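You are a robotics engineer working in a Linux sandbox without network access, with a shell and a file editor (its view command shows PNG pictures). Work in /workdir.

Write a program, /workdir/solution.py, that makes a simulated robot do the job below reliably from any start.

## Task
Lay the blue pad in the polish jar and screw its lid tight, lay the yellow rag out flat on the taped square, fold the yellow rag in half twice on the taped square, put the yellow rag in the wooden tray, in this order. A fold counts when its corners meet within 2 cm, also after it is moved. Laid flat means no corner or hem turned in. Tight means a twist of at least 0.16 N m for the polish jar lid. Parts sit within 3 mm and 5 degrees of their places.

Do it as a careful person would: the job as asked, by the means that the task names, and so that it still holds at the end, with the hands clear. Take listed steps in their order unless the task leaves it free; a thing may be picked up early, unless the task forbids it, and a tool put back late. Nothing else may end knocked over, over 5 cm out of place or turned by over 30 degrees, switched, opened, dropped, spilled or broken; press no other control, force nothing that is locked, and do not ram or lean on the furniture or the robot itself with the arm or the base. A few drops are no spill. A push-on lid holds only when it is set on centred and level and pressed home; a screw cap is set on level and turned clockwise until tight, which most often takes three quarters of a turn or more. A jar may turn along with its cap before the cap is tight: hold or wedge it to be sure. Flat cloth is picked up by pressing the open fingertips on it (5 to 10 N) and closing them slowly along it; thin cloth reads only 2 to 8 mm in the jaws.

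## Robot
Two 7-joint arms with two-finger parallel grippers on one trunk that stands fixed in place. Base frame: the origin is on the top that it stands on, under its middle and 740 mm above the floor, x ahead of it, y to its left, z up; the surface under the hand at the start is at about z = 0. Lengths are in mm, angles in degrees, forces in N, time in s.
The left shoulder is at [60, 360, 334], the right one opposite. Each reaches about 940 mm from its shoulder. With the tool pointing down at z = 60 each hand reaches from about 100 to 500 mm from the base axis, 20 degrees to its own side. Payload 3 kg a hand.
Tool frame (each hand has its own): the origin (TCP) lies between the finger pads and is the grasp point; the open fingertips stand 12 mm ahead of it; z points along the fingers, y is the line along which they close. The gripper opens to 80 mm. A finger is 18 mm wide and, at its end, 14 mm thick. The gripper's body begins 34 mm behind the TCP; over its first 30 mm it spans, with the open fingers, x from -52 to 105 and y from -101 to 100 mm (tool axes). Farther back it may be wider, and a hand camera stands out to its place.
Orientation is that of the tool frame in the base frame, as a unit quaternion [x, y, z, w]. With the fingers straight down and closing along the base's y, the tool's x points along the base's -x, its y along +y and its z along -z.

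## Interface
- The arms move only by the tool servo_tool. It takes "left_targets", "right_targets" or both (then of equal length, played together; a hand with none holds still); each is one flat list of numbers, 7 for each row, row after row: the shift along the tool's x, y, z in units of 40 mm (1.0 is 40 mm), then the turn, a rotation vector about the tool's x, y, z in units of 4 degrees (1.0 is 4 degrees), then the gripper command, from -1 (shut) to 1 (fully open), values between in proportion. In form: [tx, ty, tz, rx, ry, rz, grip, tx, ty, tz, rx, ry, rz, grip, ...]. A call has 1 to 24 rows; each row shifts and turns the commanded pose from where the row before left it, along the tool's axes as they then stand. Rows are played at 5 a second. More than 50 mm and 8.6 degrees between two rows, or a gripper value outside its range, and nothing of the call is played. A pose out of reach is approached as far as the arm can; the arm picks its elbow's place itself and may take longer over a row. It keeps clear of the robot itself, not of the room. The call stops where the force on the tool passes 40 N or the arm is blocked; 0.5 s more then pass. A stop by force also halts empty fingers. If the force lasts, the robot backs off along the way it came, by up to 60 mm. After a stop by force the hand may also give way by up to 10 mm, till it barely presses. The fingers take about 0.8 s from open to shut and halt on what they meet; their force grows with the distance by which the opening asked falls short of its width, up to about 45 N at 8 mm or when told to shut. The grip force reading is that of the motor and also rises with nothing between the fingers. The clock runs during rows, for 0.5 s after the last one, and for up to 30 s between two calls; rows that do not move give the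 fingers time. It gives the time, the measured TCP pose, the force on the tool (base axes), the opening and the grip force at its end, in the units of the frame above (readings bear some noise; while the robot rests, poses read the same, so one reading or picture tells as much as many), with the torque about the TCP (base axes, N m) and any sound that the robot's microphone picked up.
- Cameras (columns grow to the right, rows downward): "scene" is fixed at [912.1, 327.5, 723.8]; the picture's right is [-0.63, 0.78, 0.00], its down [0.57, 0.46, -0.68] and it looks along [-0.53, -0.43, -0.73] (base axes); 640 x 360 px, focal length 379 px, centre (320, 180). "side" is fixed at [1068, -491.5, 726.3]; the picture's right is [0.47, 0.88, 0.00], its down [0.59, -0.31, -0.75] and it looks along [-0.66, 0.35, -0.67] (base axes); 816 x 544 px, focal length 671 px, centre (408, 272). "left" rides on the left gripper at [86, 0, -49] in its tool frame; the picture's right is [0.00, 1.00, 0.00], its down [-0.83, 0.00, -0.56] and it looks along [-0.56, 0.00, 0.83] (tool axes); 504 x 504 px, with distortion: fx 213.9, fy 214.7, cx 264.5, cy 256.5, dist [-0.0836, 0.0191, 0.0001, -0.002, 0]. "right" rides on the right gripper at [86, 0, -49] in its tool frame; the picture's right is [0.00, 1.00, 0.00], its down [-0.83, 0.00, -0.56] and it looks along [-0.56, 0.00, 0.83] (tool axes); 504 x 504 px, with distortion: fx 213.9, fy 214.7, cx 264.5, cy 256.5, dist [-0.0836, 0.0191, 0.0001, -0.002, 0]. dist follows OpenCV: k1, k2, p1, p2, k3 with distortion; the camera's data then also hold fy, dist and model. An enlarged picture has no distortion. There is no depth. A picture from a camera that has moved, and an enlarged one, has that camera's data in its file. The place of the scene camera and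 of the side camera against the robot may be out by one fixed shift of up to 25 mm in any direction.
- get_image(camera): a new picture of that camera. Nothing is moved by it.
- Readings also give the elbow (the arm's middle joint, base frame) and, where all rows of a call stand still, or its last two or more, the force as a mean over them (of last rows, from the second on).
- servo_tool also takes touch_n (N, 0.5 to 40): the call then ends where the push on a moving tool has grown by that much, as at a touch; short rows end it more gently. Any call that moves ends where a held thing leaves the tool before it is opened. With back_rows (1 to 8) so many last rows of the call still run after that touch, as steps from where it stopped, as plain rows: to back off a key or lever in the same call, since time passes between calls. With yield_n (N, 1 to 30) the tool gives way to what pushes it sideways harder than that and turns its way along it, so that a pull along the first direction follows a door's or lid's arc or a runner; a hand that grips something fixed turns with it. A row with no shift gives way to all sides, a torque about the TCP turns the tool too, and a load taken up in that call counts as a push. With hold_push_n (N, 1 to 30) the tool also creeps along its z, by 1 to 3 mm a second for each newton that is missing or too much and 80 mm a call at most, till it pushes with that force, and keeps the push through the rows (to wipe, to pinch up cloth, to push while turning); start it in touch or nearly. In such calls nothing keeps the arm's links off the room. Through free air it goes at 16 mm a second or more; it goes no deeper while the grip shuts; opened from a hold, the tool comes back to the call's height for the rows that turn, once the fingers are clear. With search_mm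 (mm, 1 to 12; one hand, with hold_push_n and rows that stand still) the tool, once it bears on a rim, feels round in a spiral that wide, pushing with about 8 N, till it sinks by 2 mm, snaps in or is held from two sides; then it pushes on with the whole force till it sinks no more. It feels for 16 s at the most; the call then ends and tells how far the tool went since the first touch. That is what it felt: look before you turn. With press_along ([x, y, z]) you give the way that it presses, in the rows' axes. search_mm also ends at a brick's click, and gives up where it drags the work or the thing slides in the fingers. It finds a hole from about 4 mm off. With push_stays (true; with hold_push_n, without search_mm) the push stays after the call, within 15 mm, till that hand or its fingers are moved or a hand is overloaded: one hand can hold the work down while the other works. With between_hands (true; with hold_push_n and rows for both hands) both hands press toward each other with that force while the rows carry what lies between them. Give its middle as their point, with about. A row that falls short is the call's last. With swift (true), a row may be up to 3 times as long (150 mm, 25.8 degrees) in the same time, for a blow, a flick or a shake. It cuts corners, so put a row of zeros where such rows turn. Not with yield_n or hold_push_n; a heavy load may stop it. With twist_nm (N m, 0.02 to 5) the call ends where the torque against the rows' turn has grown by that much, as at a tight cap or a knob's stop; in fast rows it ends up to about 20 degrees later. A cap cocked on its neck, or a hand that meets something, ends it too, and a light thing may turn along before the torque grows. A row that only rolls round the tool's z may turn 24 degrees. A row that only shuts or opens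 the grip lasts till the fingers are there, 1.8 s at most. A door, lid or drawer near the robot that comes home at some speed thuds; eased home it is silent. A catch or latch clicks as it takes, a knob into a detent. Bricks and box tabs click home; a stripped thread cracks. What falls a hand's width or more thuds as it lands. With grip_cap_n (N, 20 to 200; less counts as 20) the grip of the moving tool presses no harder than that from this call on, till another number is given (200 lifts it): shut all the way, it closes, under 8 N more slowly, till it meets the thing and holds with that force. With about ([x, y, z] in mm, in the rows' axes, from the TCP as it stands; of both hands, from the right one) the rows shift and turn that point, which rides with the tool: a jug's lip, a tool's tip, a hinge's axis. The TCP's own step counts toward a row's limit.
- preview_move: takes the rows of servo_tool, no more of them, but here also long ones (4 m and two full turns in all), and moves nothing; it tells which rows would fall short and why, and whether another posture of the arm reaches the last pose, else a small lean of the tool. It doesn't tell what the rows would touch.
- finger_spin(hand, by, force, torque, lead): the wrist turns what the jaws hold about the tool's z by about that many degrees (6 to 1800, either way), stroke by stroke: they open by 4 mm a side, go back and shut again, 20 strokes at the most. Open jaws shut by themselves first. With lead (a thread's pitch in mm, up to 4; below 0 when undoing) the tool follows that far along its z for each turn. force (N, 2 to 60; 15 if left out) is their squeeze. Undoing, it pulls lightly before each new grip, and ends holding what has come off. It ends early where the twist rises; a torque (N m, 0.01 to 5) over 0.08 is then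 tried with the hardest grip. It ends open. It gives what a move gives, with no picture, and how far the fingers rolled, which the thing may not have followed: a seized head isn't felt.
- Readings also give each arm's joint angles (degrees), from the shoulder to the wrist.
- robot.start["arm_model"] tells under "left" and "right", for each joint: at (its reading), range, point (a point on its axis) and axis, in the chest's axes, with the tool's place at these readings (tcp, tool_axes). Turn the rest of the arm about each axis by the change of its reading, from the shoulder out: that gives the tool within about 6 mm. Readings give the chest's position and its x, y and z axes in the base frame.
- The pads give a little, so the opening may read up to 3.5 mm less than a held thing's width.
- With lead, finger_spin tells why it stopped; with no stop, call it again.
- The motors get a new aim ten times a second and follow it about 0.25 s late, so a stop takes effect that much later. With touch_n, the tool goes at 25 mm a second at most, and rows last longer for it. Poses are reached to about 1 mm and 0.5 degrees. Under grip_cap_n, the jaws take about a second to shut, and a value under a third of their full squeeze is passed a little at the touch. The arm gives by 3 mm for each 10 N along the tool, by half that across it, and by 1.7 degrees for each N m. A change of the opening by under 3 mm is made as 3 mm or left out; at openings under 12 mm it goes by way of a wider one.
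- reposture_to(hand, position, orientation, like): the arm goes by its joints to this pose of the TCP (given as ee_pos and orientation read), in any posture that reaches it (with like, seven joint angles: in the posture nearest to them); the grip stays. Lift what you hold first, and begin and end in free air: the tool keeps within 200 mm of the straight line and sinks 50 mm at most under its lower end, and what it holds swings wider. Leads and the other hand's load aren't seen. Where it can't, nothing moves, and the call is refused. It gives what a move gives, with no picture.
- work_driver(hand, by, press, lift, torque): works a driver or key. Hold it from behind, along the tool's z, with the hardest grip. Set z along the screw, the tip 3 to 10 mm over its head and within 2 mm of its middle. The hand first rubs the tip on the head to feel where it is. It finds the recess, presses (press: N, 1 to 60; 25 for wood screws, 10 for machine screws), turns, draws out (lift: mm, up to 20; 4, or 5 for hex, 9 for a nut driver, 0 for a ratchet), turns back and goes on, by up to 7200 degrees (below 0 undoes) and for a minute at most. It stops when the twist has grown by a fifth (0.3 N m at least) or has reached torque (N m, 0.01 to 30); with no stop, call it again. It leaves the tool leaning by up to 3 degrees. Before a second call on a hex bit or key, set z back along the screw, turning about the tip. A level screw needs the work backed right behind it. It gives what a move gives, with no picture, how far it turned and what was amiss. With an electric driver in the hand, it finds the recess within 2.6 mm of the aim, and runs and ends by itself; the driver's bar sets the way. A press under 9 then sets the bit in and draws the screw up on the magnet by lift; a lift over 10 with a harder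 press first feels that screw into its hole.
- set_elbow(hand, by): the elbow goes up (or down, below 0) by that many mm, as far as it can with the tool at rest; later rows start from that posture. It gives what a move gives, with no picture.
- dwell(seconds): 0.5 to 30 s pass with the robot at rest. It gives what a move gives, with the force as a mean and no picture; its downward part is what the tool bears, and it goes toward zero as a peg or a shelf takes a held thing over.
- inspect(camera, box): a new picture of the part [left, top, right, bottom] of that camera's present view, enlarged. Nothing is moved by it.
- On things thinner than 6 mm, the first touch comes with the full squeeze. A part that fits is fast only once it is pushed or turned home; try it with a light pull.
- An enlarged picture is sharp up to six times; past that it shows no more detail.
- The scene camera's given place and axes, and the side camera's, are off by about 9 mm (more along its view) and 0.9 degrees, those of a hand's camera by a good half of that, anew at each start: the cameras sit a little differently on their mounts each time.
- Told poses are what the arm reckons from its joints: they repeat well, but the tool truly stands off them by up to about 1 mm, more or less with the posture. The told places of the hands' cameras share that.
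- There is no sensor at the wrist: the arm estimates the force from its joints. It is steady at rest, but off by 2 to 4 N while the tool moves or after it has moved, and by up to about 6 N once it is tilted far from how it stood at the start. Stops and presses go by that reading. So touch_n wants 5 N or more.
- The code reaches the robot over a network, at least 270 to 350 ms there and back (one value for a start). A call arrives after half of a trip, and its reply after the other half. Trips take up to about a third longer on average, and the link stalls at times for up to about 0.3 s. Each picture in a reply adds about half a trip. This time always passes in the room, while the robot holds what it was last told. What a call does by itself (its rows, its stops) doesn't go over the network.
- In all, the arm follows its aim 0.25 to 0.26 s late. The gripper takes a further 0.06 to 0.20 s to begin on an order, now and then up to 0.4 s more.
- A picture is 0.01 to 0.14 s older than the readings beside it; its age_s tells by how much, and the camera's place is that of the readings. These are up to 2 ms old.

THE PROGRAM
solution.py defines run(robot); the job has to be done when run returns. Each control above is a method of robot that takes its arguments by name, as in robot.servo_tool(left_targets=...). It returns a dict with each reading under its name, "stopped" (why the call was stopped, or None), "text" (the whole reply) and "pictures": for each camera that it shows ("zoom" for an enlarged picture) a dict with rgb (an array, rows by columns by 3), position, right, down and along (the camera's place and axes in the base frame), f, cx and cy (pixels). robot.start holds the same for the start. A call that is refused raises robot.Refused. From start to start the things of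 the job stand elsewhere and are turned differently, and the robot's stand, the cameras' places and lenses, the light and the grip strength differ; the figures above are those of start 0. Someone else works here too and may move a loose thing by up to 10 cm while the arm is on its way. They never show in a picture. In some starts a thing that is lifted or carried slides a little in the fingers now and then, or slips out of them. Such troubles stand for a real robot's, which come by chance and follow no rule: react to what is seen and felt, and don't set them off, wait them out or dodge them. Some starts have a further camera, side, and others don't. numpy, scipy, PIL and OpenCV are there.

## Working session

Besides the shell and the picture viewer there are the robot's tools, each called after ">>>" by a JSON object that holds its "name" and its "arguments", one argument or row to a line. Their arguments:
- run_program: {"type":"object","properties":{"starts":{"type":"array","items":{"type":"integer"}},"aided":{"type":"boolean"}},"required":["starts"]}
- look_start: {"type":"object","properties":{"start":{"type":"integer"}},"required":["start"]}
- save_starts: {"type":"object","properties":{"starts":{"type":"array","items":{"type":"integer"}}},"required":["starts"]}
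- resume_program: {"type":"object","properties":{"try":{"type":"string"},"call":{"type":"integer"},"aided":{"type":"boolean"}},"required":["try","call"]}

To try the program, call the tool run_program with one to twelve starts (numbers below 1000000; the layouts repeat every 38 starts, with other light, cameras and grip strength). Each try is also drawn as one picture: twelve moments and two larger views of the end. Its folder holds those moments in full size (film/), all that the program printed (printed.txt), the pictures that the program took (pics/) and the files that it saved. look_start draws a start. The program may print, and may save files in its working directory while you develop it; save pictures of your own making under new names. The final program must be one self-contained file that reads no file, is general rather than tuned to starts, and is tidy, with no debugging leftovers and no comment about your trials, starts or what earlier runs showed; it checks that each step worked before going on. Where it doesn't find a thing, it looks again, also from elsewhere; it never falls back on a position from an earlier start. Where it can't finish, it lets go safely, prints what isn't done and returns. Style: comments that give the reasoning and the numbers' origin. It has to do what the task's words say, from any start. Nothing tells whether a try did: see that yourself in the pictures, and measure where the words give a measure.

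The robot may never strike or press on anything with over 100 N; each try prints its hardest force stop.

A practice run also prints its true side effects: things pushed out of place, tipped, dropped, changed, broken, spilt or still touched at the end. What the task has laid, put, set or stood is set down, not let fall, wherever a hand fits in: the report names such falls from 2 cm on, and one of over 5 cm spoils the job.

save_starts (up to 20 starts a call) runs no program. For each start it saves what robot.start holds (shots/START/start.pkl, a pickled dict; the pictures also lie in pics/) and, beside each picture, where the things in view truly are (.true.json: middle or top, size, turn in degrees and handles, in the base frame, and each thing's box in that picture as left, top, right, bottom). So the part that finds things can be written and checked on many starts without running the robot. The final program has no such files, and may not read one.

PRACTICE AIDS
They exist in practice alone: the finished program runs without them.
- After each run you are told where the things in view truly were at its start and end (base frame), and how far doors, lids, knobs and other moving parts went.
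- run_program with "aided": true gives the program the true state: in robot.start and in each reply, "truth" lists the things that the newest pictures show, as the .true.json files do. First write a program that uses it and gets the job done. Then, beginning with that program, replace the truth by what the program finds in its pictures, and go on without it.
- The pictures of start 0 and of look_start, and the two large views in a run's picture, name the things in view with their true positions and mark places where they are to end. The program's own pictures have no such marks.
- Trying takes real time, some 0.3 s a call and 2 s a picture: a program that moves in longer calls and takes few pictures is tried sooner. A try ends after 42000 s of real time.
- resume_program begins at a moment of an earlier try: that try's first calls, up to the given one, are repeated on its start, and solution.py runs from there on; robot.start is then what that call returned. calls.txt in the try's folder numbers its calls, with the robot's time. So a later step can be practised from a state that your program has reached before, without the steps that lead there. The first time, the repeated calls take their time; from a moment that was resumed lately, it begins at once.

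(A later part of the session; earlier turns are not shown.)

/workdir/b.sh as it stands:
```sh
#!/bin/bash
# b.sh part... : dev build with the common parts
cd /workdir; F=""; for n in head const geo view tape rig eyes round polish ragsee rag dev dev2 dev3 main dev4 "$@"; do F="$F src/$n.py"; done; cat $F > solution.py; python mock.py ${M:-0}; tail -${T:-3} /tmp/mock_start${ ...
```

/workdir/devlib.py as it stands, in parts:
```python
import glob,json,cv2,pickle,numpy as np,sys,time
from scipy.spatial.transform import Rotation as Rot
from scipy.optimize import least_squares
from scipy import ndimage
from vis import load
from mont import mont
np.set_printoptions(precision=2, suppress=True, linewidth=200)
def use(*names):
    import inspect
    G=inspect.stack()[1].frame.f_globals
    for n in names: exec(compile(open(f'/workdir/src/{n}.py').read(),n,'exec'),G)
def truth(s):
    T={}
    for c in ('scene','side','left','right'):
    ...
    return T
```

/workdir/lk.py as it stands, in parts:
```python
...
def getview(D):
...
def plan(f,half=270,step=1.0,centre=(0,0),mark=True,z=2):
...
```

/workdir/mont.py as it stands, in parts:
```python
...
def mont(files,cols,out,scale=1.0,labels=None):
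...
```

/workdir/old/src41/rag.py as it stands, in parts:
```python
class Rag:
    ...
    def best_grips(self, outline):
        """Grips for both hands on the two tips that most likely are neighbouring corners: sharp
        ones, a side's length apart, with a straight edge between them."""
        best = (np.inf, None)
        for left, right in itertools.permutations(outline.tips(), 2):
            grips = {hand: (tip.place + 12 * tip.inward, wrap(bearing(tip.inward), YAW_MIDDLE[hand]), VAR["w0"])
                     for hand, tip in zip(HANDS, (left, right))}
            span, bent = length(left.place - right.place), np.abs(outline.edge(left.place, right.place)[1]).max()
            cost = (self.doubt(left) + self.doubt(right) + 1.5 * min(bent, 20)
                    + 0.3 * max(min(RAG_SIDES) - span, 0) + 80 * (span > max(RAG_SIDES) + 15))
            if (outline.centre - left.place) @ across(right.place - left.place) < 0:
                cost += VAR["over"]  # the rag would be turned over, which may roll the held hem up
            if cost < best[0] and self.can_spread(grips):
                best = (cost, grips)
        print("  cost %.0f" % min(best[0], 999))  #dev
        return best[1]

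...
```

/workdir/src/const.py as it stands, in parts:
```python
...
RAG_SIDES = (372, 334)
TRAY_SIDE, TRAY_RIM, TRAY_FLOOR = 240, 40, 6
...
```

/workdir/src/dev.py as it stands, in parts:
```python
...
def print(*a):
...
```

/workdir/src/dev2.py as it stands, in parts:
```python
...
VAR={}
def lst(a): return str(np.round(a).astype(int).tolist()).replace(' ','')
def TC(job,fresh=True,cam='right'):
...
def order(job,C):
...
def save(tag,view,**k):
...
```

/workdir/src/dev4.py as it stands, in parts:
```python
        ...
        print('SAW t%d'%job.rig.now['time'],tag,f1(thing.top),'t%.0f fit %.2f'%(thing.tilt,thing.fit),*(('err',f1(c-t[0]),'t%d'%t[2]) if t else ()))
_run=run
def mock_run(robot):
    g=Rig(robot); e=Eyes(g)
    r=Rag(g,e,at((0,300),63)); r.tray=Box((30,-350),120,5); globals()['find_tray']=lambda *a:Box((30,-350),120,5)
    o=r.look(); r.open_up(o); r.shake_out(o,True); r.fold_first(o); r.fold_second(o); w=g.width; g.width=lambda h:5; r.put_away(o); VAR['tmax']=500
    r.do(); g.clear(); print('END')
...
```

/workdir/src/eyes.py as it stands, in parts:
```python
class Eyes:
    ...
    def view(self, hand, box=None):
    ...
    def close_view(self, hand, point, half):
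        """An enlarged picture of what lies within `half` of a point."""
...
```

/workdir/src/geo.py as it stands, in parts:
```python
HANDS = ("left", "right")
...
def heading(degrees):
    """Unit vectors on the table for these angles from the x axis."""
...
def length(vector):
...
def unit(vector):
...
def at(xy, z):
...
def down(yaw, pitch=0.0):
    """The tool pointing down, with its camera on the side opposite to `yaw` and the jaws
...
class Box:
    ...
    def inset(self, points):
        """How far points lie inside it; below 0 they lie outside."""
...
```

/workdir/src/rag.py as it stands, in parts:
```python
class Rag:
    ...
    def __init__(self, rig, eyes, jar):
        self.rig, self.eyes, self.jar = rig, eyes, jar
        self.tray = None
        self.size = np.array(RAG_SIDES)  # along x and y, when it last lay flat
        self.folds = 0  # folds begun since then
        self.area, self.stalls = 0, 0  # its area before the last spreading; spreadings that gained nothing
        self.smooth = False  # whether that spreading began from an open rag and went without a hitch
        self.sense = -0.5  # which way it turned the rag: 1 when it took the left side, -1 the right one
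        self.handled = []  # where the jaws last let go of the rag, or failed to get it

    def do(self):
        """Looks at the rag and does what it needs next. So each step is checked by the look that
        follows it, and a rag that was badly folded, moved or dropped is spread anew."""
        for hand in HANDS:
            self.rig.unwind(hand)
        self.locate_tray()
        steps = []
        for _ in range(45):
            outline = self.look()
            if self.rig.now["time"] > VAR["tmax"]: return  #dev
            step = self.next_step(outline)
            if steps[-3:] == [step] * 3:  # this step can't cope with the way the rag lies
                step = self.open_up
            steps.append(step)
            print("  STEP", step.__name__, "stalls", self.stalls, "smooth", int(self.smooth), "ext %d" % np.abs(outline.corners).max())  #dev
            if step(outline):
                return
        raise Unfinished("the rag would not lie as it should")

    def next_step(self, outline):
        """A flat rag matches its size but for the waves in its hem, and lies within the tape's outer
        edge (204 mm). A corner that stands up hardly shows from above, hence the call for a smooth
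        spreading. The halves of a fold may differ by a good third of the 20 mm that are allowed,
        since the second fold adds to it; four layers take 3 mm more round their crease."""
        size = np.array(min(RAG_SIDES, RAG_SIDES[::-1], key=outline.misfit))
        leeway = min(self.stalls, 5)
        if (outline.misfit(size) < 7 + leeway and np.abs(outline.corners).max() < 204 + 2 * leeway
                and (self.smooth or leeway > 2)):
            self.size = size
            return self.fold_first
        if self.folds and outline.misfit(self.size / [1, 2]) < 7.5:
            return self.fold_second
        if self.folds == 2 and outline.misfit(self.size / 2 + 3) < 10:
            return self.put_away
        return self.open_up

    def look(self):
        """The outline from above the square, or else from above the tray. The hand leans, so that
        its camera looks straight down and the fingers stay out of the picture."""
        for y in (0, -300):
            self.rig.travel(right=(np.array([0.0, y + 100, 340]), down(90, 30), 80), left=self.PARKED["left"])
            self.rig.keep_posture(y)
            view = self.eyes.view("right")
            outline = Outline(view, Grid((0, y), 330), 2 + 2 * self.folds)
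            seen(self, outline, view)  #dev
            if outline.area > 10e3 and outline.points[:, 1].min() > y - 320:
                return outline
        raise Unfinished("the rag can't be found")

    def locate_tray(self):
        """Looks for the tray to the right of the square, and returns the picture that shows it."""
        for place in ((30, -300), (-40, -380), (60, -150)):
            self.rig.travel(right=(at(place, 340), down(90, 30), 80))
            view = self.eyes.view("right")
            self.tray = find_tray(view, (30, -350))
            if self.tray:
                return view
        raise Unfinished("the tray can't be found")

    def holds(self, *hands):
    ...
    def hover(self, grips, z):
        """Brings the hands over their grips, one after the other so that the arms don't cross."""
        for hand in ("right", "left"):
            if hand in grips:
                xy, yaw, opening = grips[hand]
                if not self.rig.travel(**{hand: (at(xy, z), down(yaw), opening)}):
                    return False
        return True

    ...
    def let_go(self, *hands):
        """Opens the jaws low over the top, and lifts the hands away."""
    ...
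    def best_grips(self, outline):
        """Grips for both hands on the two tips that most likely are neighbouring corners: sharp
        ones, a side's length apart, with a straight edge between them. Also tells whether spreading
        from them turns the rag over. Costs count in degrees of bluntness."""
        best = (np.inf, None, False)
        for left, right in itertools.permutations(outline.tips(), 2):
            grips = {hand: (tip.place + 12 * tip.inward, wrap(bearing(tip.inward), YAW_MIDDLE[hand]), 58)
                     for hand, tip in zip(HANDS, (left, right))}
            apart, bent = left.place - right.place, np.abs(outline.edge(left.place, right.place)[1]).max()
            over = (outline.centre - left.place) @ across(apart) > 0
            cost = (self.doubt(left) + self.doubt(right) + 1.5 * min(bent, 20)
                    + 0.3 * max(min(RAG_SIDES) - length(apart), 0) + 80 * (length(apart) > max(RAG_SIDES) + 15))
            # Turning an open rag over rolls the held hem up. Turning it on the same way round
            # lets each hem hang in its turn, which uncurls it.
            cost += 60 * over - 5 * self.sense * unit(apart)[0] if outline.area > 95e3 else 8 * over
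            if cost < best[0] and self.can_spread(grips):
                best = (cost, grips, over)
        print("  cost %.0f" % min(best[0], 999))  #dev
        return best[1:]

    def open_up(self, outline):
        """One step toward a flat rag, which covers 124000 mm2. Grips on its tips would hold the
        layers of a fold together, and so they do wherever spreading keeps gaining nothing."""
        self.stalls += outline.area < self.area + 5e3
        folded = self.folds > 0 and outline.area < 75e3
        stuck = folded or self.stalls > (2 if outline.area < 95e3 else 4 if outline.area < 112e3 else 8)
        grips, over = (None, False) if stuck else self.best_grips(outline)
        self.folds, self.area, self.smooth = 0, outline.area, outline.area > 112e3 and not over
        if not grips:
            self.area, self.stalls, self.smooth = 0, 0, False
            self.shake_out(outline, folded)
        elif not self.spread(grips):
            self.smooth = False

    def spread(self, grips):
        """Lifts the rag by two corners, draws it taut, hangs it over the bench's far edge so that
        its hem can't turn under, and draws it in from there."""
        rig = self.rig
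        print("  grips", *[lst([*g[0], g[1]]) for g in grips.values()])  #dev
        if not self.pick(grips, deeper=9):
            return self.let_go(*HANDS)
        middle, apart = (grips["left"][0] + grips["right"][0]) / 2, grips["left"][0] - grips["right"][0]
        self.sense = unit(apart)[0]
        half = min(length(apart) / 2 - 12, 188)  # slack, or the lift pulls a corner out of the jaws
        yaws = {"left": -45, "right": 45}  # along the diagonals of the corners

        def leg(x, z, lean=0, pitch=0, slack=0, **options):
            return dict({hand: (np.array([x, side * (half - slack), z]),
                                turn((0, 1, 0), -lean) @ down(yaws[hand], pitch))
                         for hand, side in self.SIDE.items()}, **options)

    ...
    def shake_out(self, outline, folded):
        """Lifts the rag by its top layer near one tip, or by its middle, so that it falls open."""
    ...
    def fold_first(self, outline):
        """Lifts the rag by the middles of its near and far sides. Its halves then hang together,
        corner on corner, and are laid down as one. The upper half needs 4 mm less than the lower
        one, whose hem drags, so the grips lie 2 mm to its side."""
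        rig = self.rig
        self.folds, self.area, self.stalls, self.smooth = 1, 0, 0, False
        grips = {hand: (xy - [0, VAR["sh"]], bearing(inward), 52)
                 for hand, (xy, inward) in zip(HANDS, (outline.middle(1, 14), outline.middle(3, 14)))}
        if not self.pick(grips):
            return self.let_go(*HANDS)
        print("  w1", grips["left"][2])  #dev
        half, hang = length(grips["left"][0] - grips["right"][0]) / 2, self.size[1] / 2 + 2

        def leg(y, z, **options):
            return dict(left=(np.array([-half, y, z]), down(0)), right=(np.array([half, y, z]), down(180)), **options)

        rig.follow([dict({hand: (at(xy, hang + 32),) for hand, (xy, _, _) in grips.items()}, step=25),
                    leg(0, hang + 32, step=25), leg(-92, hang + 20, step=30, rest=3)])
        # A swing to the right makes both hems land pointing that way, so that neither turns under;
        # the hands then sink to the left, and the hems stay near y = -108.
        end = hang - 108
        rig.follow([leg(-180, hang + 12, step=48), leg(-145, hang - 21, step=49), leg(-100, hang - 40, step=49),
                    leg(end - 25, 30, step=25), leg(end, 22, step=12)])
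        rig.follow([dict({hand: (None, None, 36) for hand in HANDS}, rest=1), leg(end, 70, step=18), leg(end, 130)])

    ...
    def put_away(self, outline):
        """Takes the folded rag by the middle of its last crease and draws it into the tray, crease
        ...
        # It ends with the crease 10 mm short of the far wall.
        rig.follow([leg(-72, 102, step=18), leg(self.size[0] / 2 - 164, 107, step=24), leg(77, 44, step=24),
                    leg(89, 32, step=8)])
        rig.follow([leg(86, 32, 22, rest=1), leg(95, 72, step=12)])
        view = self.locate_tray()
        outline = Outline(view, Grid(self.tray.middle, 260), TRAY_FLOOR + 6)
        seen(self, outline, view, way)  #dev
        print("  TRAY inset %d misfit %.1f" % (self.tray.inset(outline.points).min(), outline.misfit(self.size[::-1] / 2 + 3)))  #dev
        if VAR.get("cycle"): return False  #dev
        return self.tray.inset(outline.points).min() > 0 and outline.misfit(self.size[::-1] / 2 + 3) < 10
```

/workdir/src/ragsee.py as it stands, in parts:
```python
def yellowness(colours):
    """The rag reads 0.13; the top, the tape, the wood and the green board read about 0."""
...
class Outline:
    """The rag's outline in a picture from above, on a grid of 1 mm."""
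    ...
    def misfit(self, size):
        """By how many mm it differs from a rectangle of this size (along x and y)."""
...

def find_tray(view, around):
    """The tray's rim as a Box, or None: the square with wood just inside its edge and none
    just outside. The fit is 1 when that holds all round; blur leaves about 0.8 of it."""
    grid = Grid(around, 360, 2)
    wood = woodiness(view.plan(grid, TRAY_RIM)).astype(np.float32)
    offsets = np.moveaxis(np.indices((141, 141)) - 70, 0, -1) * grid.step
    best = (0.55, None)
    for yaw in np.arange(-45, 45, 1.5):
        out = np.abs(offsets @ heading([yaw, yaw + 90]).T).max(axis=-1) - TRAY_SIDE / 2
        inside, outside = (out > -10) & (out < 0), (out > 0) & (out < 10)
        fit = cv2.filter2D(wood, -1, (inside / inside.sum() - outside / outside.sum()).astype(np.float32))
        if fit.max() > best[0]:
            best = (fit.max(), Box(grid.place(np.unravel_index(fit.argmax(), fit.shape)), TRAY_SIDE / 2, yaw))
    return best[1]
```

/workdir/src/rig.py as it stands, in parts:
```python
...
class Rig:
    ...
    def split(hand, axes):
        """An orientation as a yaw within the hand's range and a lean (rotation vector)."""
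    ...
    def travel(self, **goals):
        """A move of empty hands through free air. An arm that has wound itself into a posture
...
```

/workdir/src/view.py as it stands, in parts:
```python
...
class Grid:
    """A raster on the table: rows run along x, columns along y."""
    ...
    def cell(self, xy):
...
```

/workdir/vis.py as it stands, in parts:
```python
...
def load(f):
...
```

View /tmp/a.png

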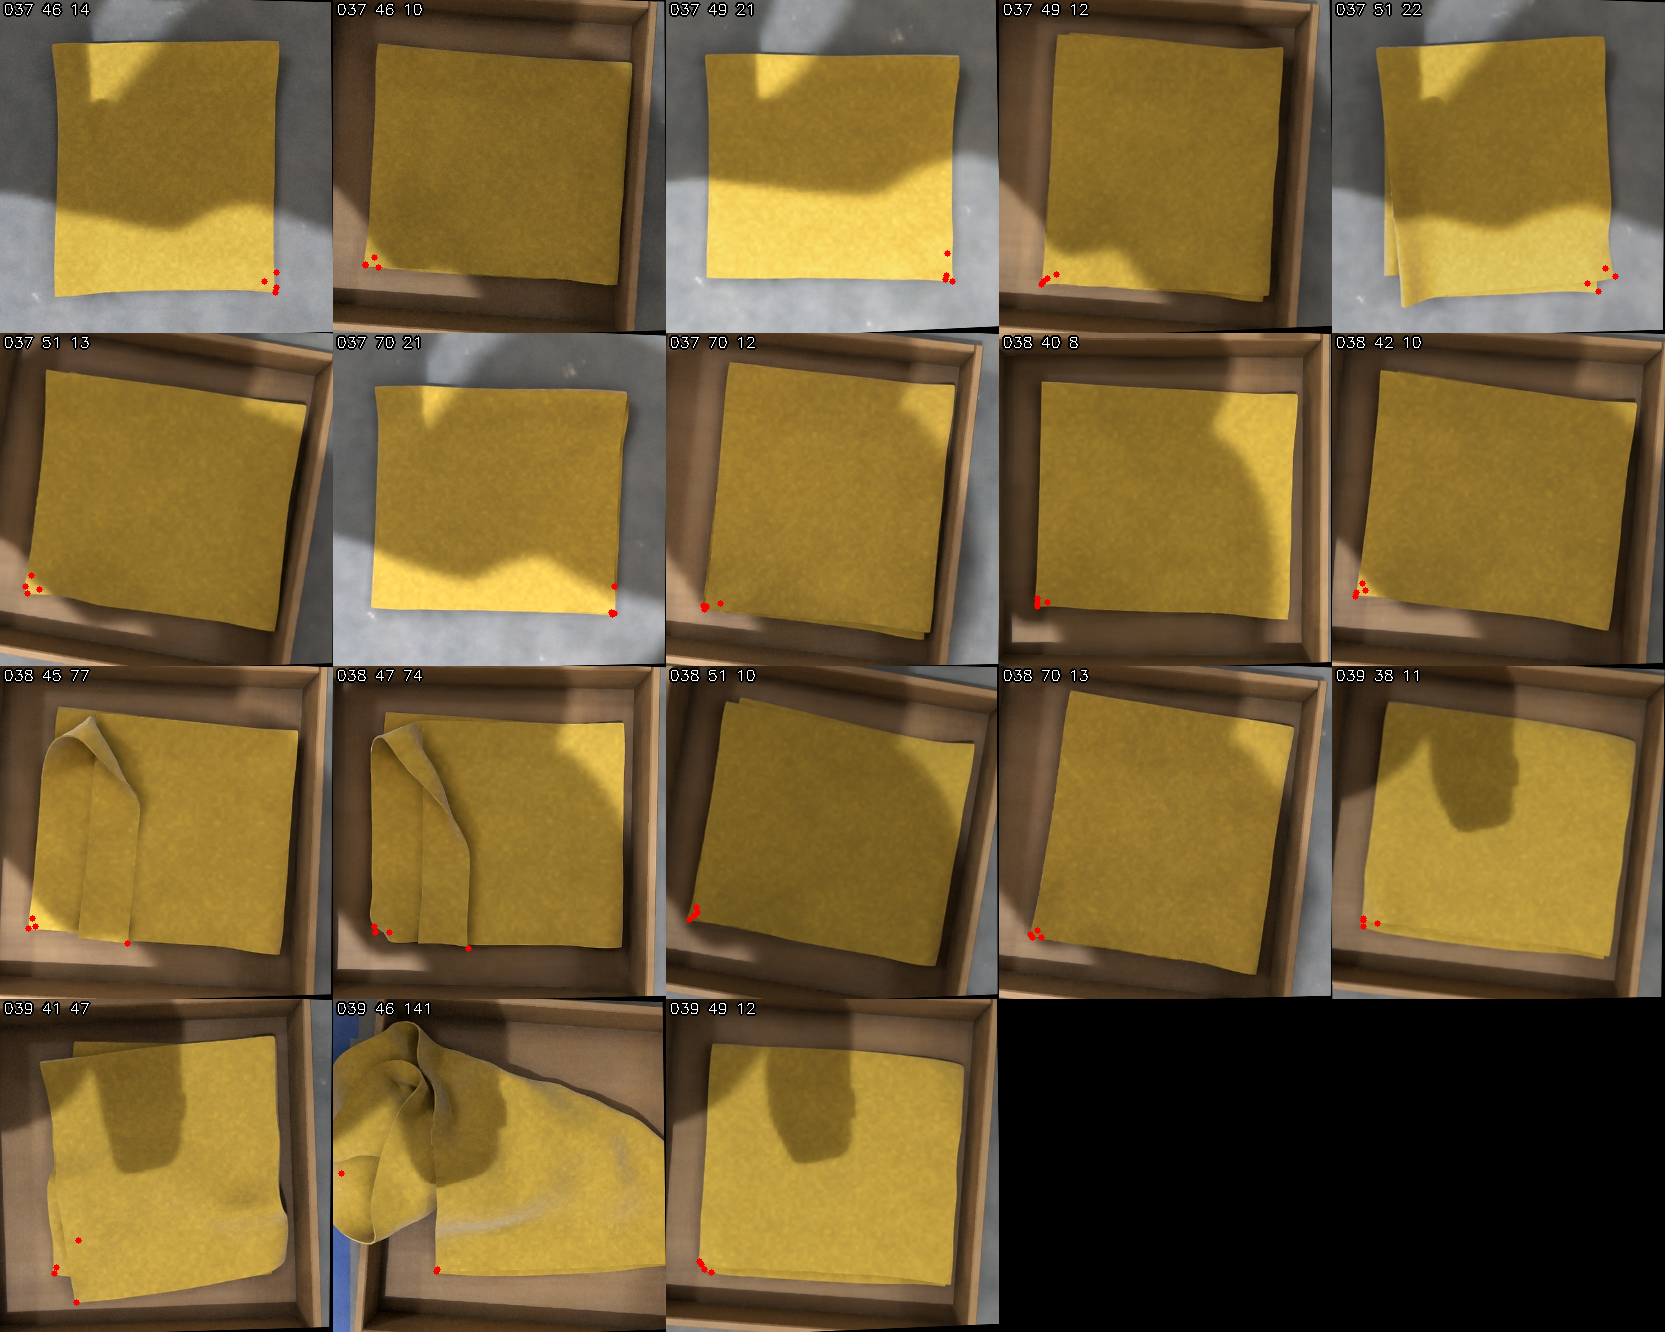

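```bash
cd /workdir; cat > t_line.py <<'E'
import sys,glob,pickle,numpy as np,cv2
from lk import *
def lines(view,centre,z,step=.5,s=.6,L=6):
    g=Grid(centre,125,step); P=view.plan(g,z)
    inside=ndimage.binary_erosion(ndimage.binary_fill_holes(cv2.GaussianBlur(yellowness(P),(0,0),2)>.06),np.ones((3,3)),int(14/step))
    log=np.log(P.sum(-1)+15).astype('f4'); off=np.moveaxis(np.indices((61,61))-30,0,-1)*step; best=0
    for a in range(0,180,10):
        u,v=np.moveaxis(off@heading([a,a+90]).T,-1,0)
        n,w=[np.exp(-u*u/2/L**2-v*v/2/q**2) for q in (s,2*s)]
        best=np.maximum(best,np.abs(cv2.filter2D(log,-1,(n/n.sum()-w/w.sum()).astype('f4'))))
    return best*inside
if __name__=='__main__':
  F=[];L=[]
  for f in sorted(set(glob.glob('runs/03[6-9]*/look*_[a-km-z]*.pkl')+glob.glob('runs/040*/look*_[a-km-z]*.pkl'))):
    D=pickle.load(open(f,'rb')); C=D['C']; m=max(np.linalg.norm(a-b) for a in C for b in C); v=getview(D)
    R=[lines(v,D['centre'],12,.5,s) for s in (.3,.45,.7)]
    print(f[5:8],f.split('start')[1].split('/')[0],int(m),v.rgb.shape,'mm/px %.2f'%(length(v.pos-at(D['centre'],12))/v.focal[0]),*['%.1f/%.1f'%(r.max()*1e3,np.median(r[r>0])*1e3) for r in R])
    F.append(cv2.cvtColor((R[0]*25000).clip(0,255).astype('u1')[::-1,::-1],8)); L.append('%d'%m)
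  mont(F,6,'/tmp/a.png',.5,L)
E
python t_line.py
```

```text
037 46 14 (504, 504, 3) mm/px 0.51 10.6/2.8 17.2/3.5 27.3/4.5
037 46 10 (504, 504, 3) mm/px 0.51 7.5/3.0 9.1/3.7 11.0/4.5
037 49 21 (504, 504, 3) mm/px 0.51 10.7/1.5 16.0/2.3 23.3/3.5
037 49 12 (504, 504, 3) mm/px 0.50 4.5/1.8 5.8/2.5 9.2/3.6
037 51 22 (504, 504, 3) mm/px 0.50 9.9/1.5 14.8/2.3 24.1/3.5
037 51 13 (504, 504, 3) mm/px 0.51 4.0/1.5 5.5/2.3 8.8/3.4
037 70 21 (504, 504, 3) mm/px 0.50 7.6/1.9 13.0/2.7 23.9/3.8
037 70 12 (504, 504, 3) mm/px 0.51 4.7/1.9 6.7/2.7 9.3/3.8
038 40 8 (504, 504, 3) mm/px 0.51 4.4/1.4 6.2/2.3 9.0/3.6
038 42 10 (504, 504, 3) mm/px 0.51 3.9/1.5 6.2/2.3 9.3/3.5
038 45 77 (504, 504, 3) mm/px 0.51 87.9/1.7 99.5/2.4 105.5/3.6
038 47 74 (504, 504, 3) mm/px 0.51 98.7/1.7 98.1/2.6 104.7/4.0
038 51 10 (504, 504, 3) mm/px 0.50 5.1/1.7 7.3/2.5 9.6/3.7
038 70 13 (504, 504, 3) mm/px 0.51 6.5/1.9 8.9/2.7 11.1/3.8
039 38 11 (504, 504, 3) mm/px 0.50 8.2/1.4 13.8/2.1 23.1/3.1
039 41 47 (504, 504, 3) mm/px 0.51 11.1/2.1 16.3/2.9 24.9/3.8
039 46 141 (504, 504, 3) mm/px 0.51 213.9/2.5 272.1/3.3 324.9/4.5
039 49 12 (504, 504, 3) mm/px 0.51 13.7/1.5 20.1/2.3 28.6/3.4
```

View /tmp/a.png

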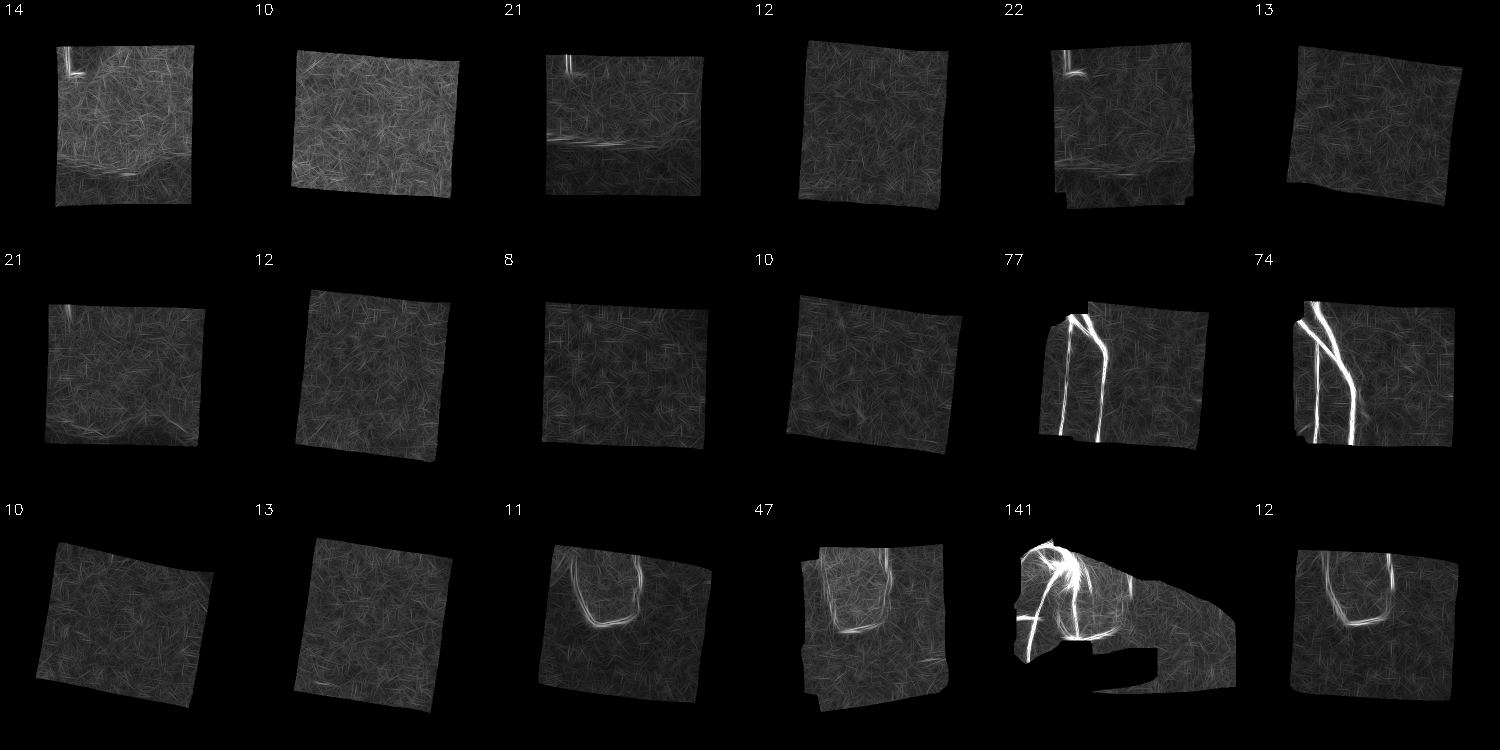

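```bash
cd /workdir; grep -H -E '^SEEN.*\| H' runs/03[7-9]*/log.txt runs/041*/log.txt | sed -E 's|runs/||; s|_start| |; s|/log.txt:SEEN t[0-9]+||' | cut -c1-100; cat > t_h.py <<'E'
from lk import *
F=[];L=[]
for f in sorted(glob.glob('runs/03[7-9]*/look*_look.pkl')+glob.glob('runs/041*/look*_look.pkl')):
    D=pickle.load(open(f,'rb')); C=D['C']
    if C is None: continue
    d=max(length(C[0]-C[1]),length(C[2]-C[3]))
    if 9.5<d<45 and length(C[0]-C[3])>250:
        v=getview(D); g=Grid((0,-20),(215,130),1.); im=v.plan(g,4).clip(0,255).astype('u1')[...,::-1].copy()
        for p in C: r,c=g.cell(p); cv2.circle(im,(int(c),int(r)),2,(0,0,255),-1)
        F.append(im[::-1,::-1].copy()); L.append('%s %s %d'%(f[5:8],f.split('start')[1].split('/')[0],d))
mont(F,6,'/tmp/a.png',1.0,L)
E
python t_h.py
```

```text
037 39 [342,186,335,182] b[4,4,3,2] A63.4 | H far[-6,2] near[-4,-6] top 15
037 39 [229,102,295,107] b[34,70,70,2] A28.2 | H far[-13,-24] near[-22,45] top 55
037 39 [184,346,29,302] b[4,69,27,70] A42.6 | H far[-9,-10] near[-9,-4] top 41
037 39 [156,364,167,211] b[69,69,69,32] A38.2 | H far[-40,-4] near[6,-11] top 34
037 41 [375,156,365,175] b[6,3,8,19] A64.2 | H far[24,31] near[19,-6] top 17
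037 41 [158,248,42,336] b[69,70,4,70] A36.2 | H far[-18,22] near[16,-27] top 33
037 45 [379,163,373,161] b[5,3,4,3] A63.3 | H far[7,-7] near[3,-3] top 12
037 46 [375,161,370,161] b[3,2,6,3] A62.4 | H far[8,-6] near[4,-4] top 12
037 49 [335,184,338,183] b[2,2,4,2] A63.3 | H far[-9,2] near[-5,-1] top 10
037 51 [381,157,368,161] b[4,4,7,5] A62.1 | H far[11,-7] near[6,-18] top 19
037 64 [322,181,329,180] b[3,15,5,5] A62.7 | H far[-16,1] near[-16,23] top 19
037 64 [259,107,247,96] b[25,18,29,11] A30.9 | H far[14,-33] near[-10,13] top 47
037 70 [332,184,333,185] b[1,2,3,3] A63.1 | H far[-9,2] near[-2,-3] top 8
038 40 [372,167,370,167] s4 A62.6 | H far[-3,-1] near[-3,-5] top 14
038 42 [375,168,371,171] s3 A63.6 | H far[-1,-4] near[-1,-3] top 11
038 45 [372,168,370,170] s3 A63.4 | H far[-1,-5] near[-1,-2] top 13
038 47 [372,166,372,172] s3 A63.3 | H far[-2,-4] near[-20,-20] top 13
038 51 [372,167,368,171] s6 A63.0 | H far[3,-5] near[4,2] top 11
038 64 [370,169,372,153] s13 A59.8 | H far[0,-38] near[-2,-6] top 27
038 64 [408,19,374,174] s50 A50.3 | H far[-37,-14] near[-2,18] top 32
038 70 [335,187,336,188] s3 A63.6 | H far[2,-6] near[0,-2] top 10
039 38 [370,167,369,166] s4 A62.4 | H far[1,-7] near[1,-4] top 14
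039 39 [337,187,332,188] s3 A63.3 | H far[0,-7] near[0,-4] top 9
039 41 [335,188,336,188] s4 A63.6 | H far[-8,-4] near[-3,-1] top 14
039 46 [368,170,376,163] s8 A62.7 | H far[-7,2] near[-8,30] top 17
039 47 [374,168,394,165] s19 A63.8 | H far[-35,-12] near[-29,34] top 21
039 49 [373,169,372,168] s4 A63.3 | H far[1,-2] near[1,-3] top 13
039 51 [371,166,369,169] s4 A62.8 | H far[2,-4] near[1,-6] top 15
041 38 [336,186,333,187] s2 A62.7 | H far[-1,-2] near[1,-3] top 14
041 38 [338,181,334,191] s10 A62.3 | H far[-1,-5] near[8,-6] top 23
041 39 [374,168,372,168] s5 A63.2 | H far[0,-9] near[0,-5] top 14
041 39 [336,190,341,188] s4 A64.6 | H far[23,-19] near[9,-5] top 13
041 40 [370,169,367,168] s5 A62.4 | H far[8,-6] near[4,-11] top 15
041 41 [335,186,336,186] s3 A63.0 | H far[-8,2] near[-2,-4] top 15
041 41 [369,168,372,164] s4 A61.9 | H far[-7,-3] near[-3,-2] top 13
041 42 [333,188,338,184] s3 A63.1 | H far[-7,2] near[-2,-4] top 12
041 42 [336,188,336,191] s4 A64.3 | H far[0,-5] near[1,-3] top 13
041 42 [322,73,310,129] s55 A42.2 | H far[-6,-3] near[-22,3] top 40
041 45 [335,187,339,187] s4 A63.5 | H far[-8,-1] near[-2,-4] top 15
041 45 [374,168,372,168] s5 A63.0 | H far[-1,0] near[2,-6] top 16
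041 46 [337,182,330,182] s12 A60.2 | H far[-6,-2] near[-2,-6] top 28
041 46 [331,178,344,190] s12 A62.1 | H far[-18,-9] near[-15,-1] top 23
041 47 [373,167,378,167] s13 A62.9 | H far[18,17] near[12,-5] top 16
041 47 [371,165,368,169] s4 A62.6 | H far[-3,-2] near[0,-1] top 13
041 47 [338,187,333,189] s3 A63.6 | H far[2,-5] near[6,-3] top 10
041 51 [334,188,335,182] s11 A61.8 | H far[-2,-6] near[-2,-5] top 26
041 64 [330,190,344,174] s11 A61.7 | H far[-11,-7] near[-10,-3] top 23
041 64 [336,188,336,188] s3 A64.0 | H far[0,-1] near[3,-1] top 12
041 64 [335,186,309,185] s10 A60.0 | H far[-2,1] near[6,-3] top 16
```

View /tmp/a.png

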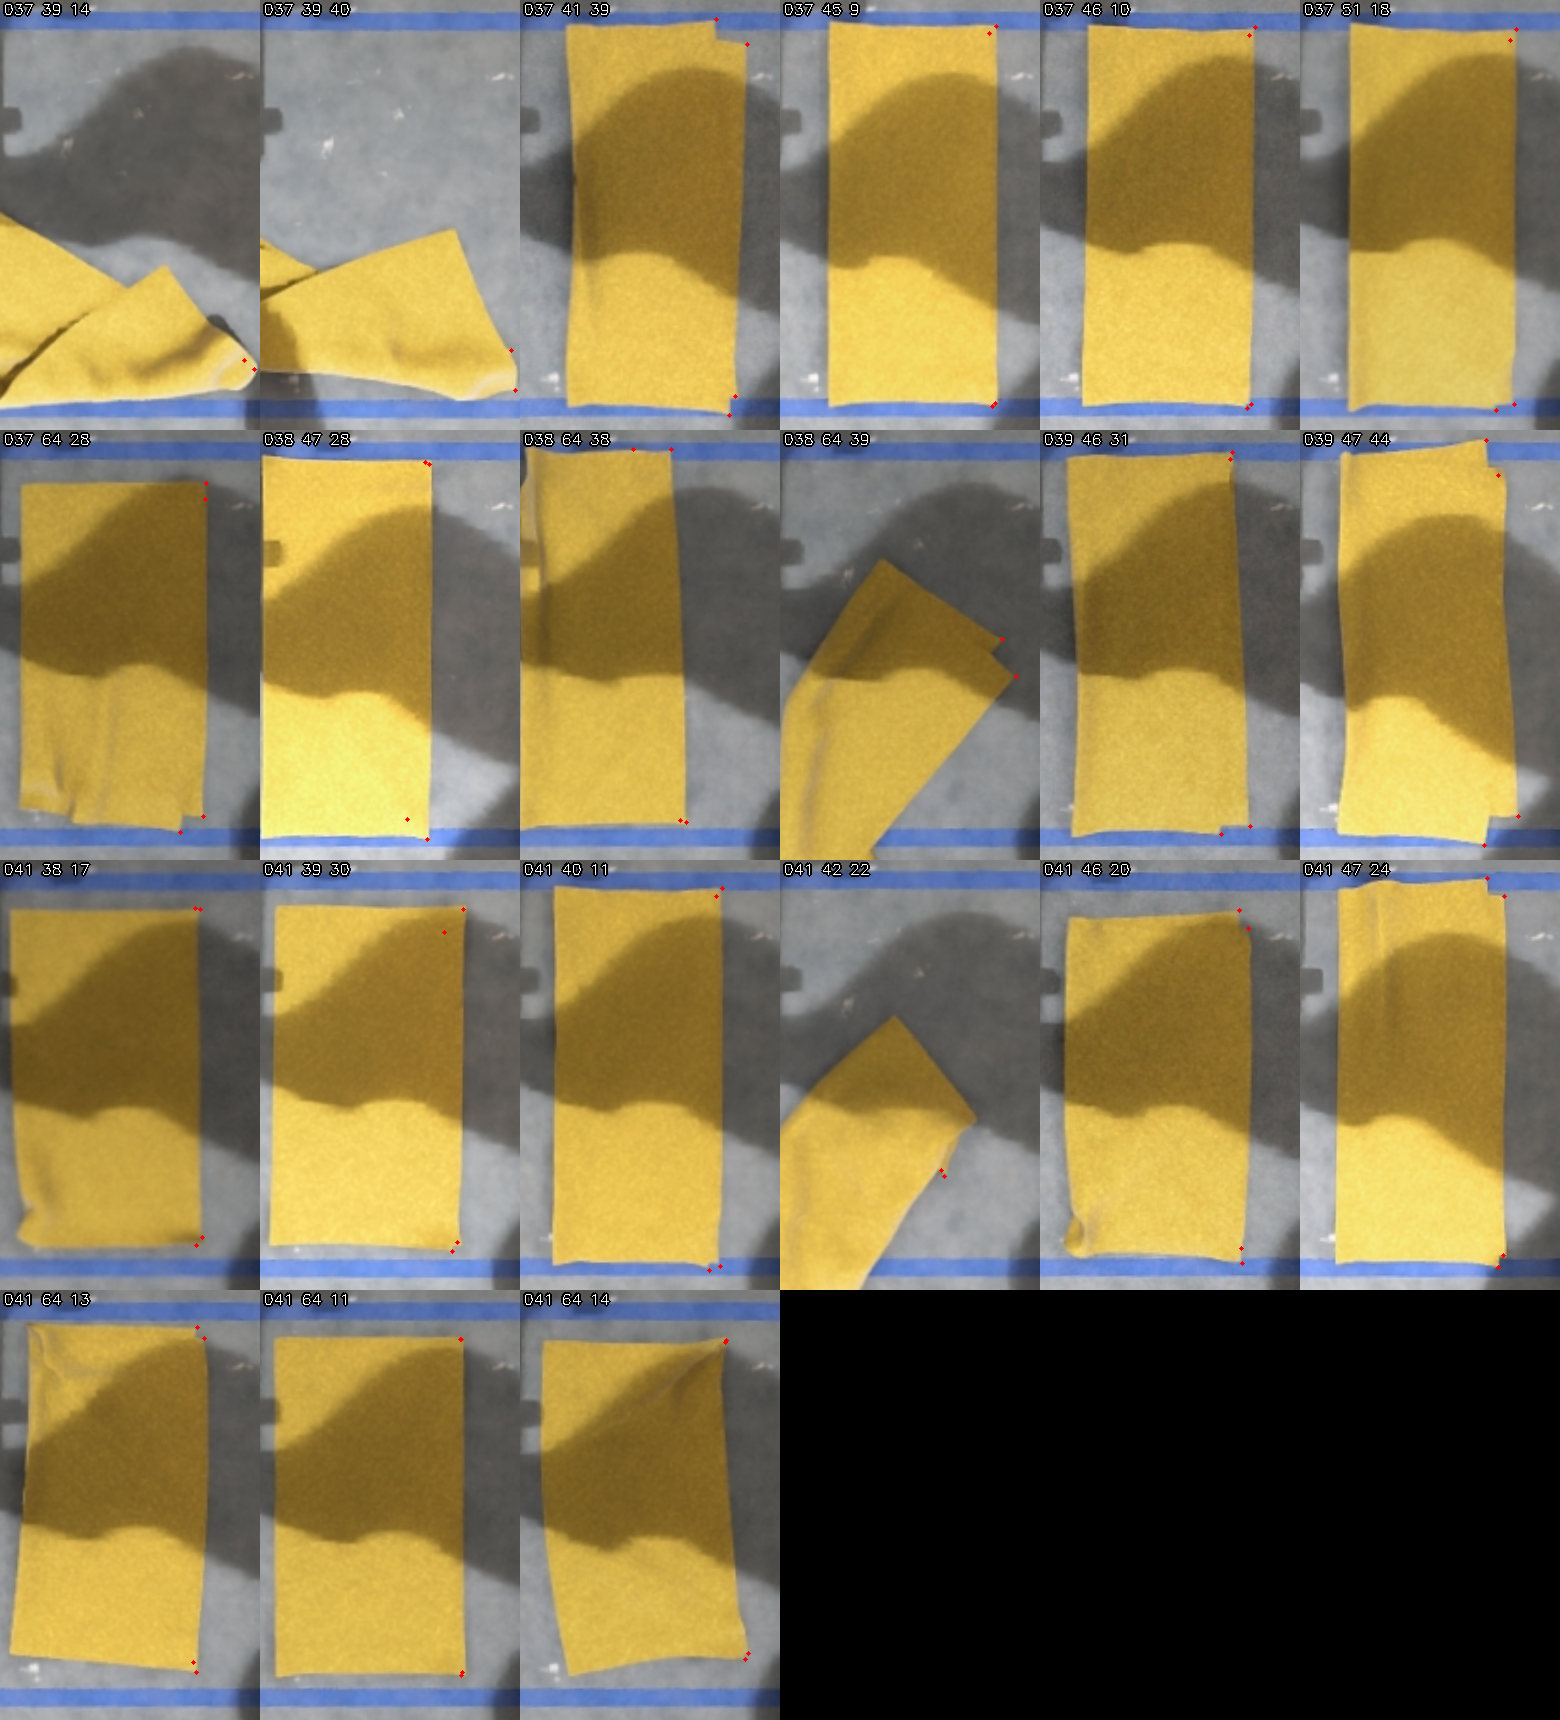

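```bash
cd /workdir; python - <<'E'
import re
s=open('src/rag.py').read()
def rep(a,b):
    global s
    assert s.count(a)==1,(s.count(a),a); s=s.replace(a,b)
rep('''        self.smooth = False  # whether that spreading began from an open rag and went without a hitch
''','')
rep('''"smooth", int(self.smooth), ''','')
a=s.index('    def next_step'); b=s.index('    def look(self)')
s=s[:a]+'''    def next_step(self, outline):
        """A flat rag matches its size but for the waves in its hem, and lies within the tape's outer
        edge (204 mm). The halves of a fold may differ by a good third of the 20 mm that are allowed,
        since the second fold adds to it; four layers take 3 mm more round their crease."""
        size = np.array(min(RAG_SIDES, RAG_SIDES[::-1], key=outline.misfit))
        leeway = min(self.stalls, 5)
        gaps = self.corner_gaps(outline) if outline.misfit(size) < 11 + leeway else None  #dev
        if (outline.misfit(size) < 7 + leeway and np.abs(outline.corners).max() < 204 + 2 * leeway
                and max(gaps) < VAR["gap"] + leeway / 2):
            self.size = size
            return self.fold_first
        if self.folds and outline.misfit(self.size / [1, 2]) < 7.5:
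            [self.is_plain(corner - 50 * unit(corner - outline.centre), 4) for corner in outline.corners[2:]]  #dev
            return self.fold_second
        if self.folds == 2 and outline.misfit(self.size / 2 + 3) < 10 and self.is_plain(outline.centre, 8):
            return self.put_away
        return self.open_up

    def corner_gaps(self, outline):
        """How far the cloth falls short of each corner as seen from beside the square. From above,
        a corner that stands up leans outward and seems to be in its place; a fold would tuck it in."""
        self.rig.travel(**{hand: (np.array([0.0, 320 * side, 300]), down(-90 * side), 80)
                           for hand, side in self.SIDE.items()})
        gaps = []
        for hand, corners in zip(HANDS, outline.corners.reshape(2, 2, 2)):
            view = self.eyes.view(hand)
            points = Outline(view, outline.grid).points
            gaps += [np.linalg.norm(points - corner, axis=1).min() for corner in corners]
            side_seen(self, view, outline, hand, gaps)  #dev
        return gaps

    def is_plain(self, xy, z):
        """Whether the top layer lies flat. A flap that is turned back leaves the outline as it is,
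        but its edges read about 0.09, and shadows under 0.015."""
        view = self.eyes.close_view("right", at(xy, z), 125)
        sharpest = sharpest_line(view, Grid(xy, 125, 0.5), z)
        C, t = TC(self, False); save("close", view, C=order(self, C), t=t, centre=xy); print("  line %.3f" % sharpest)  #dev
        return sharpest < 0.03

'''+s[b:]
rep('''            self.smooth = False
        return False
''','''        return False
''')
rep('''ones, a side's length apart, with a straight edge between them. Also tells whether spreading
        from them turns the rag over. Costs count in degrees of bluntness."""
        best = (np.inf, None, False)''','''ones, a side's length apart, with a straight edge between them. Costs count in degrees of
        bluntness."""
        best = (np.inf, None)''')
rep('best = (cost, grips, over)','best = (cost, grips)')
rep('return best[1:]','return best[1]')
rep('''        grips, over = (None, False) if stuck else self.best_grips(outline)
        self.folds, self.area, self.smooth = 0, outline.area, outline.area > 112e3 and not over
        if not grips:
            self.area, self.stalls, self.smooth = 0, 0, False
            self.shake_out(outline, folded)
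        elif not self.spread(grips):
            self.smooth = False
''','''        grips = None if stuck else self.best_grips(outline)
        self.folds, self.area = 0, outline.area
        if grips:
            self.spread(grips)
        else:
            self.area, self.stalls = 0, 0
            self.shake_out(outline, folded)
''')
rep('''        self.let_go(*HANDS)
        return True
''','''        self.let_go(*HANDS)
''')
rep('self.folds, self.area, self.stalls, self.smooth = 1, 0, 0, False','self.folds, self.area, self.stalls = 1, 0, 0')
rep('''        if VAR.get("cycle"): return False  #dev
        return self.tray.inset(outline.points).min() > 0 and outline.misfit(self.size[::-1] / 2 + 3) < 10
''','''        return (self.tray.inset(outline.points).min() > 0 and outline.misfit(self.size[::-1] / 2 + 3) < 11
                and self.is_plain(outline.centre, TRAY_FLOOR + 6))
''')
open('src/rag.py','w').write(s)
s=open('src/ragsee.py').read()
rep('''def find_tray(''','''def sharpest_line(view, grid, z):
    """The contrast of the strongest fine line (under 1 mm wide, some 15 mm long) on the rag, leaving
    out 14 mm along its outline, where the layers' edges lie."""
    plan = view.plan(grid, z)
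    rag = ndimage.binary_fill_holes(cv2.GaussianBlur(yellowness(plan), (0, 0), 2) > 0.06)
    inside = ndimage.binary_erosion(rag, np.ones((3, 3)), int(14 / grid.step))
    bright = np.log(plan.sum(-1) + 15)
    offsets = np.moveaxis(np.indices((61, 61)) - 30, 0, -1) * grid.step
    sharpest = 0.0
    for angle in range(0, 180, 10):
        along, beside = np.moveaxis(offsets @ heading([angle, angle + 90]).T, -1, 0)
        narrow, wide = (np.exp(-(along / 6) ** 2 / 2 - (beside / width) ** 2 / 2) for width in (0.3, 0.6))
        lines = cv2.filter2D(bright, -1, (narrow / narrow.sum() - wide / wide.sum()).astype(np.float32))
        sharpest = max(sharpest, float(np.abs(lines * inside).max()))
    return sharpest


def find_tray(''')
open('src/ragsee.py','w').write(s)
s=open('src/dev4.py').read()
rep('sh=2)','sh=2,gap=11)')
rep('_run=run','''def side_seen(job,view,o,hand,gaps):
    C,t=TC(job,False); save('side'+hand,view,C=C,t=t,centre=(0,0),corners=o.corners)
    if hand=='right': print('  gaps',lst(gaps),'z',lst([C[np.linalg.norm(C[:,:2]-c,axis=1).argmin(),2] for c in o.corners]) if t else '')
_run=run''')
rep("r.put_away(o);","r.put_away(o); r.is_plain(o.centre,4);")
open('src/dev4.py','w').write(s)
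E
T=14 ./b.sh m33; grep line /tmp/mock_start0/log.txt
```

```text
mock ok 216 calls 523 s
  STEP open_up stalls 0 ext 182
  cost 13
  grips [156,173,-136] [-157,172,-41]
   pinch z12.8 w5.0 w5.0
  taut 396 F0 w5.0 5.0 > 5.0 5.0
SEEN t484 [332,364,332,364] s1 A121.7 | H far[0,-5] near[0,-5] top 62
  gaps [0,0,0,0] z [1,1,1,1]
  STEP open_up stalls 0 ext 182
  cost 10
  grips [158,174,-135] [-158,174,-45]
   pinch z12.8 w5.0 w5.0
  taut 396 F0 w5.0 5.0 > 5.0 5.0
SEEN t522 [332,364,332,364] s1 A121.7 | H far[0,-5] near[0,-5] top 62
END
  line 0.000
```

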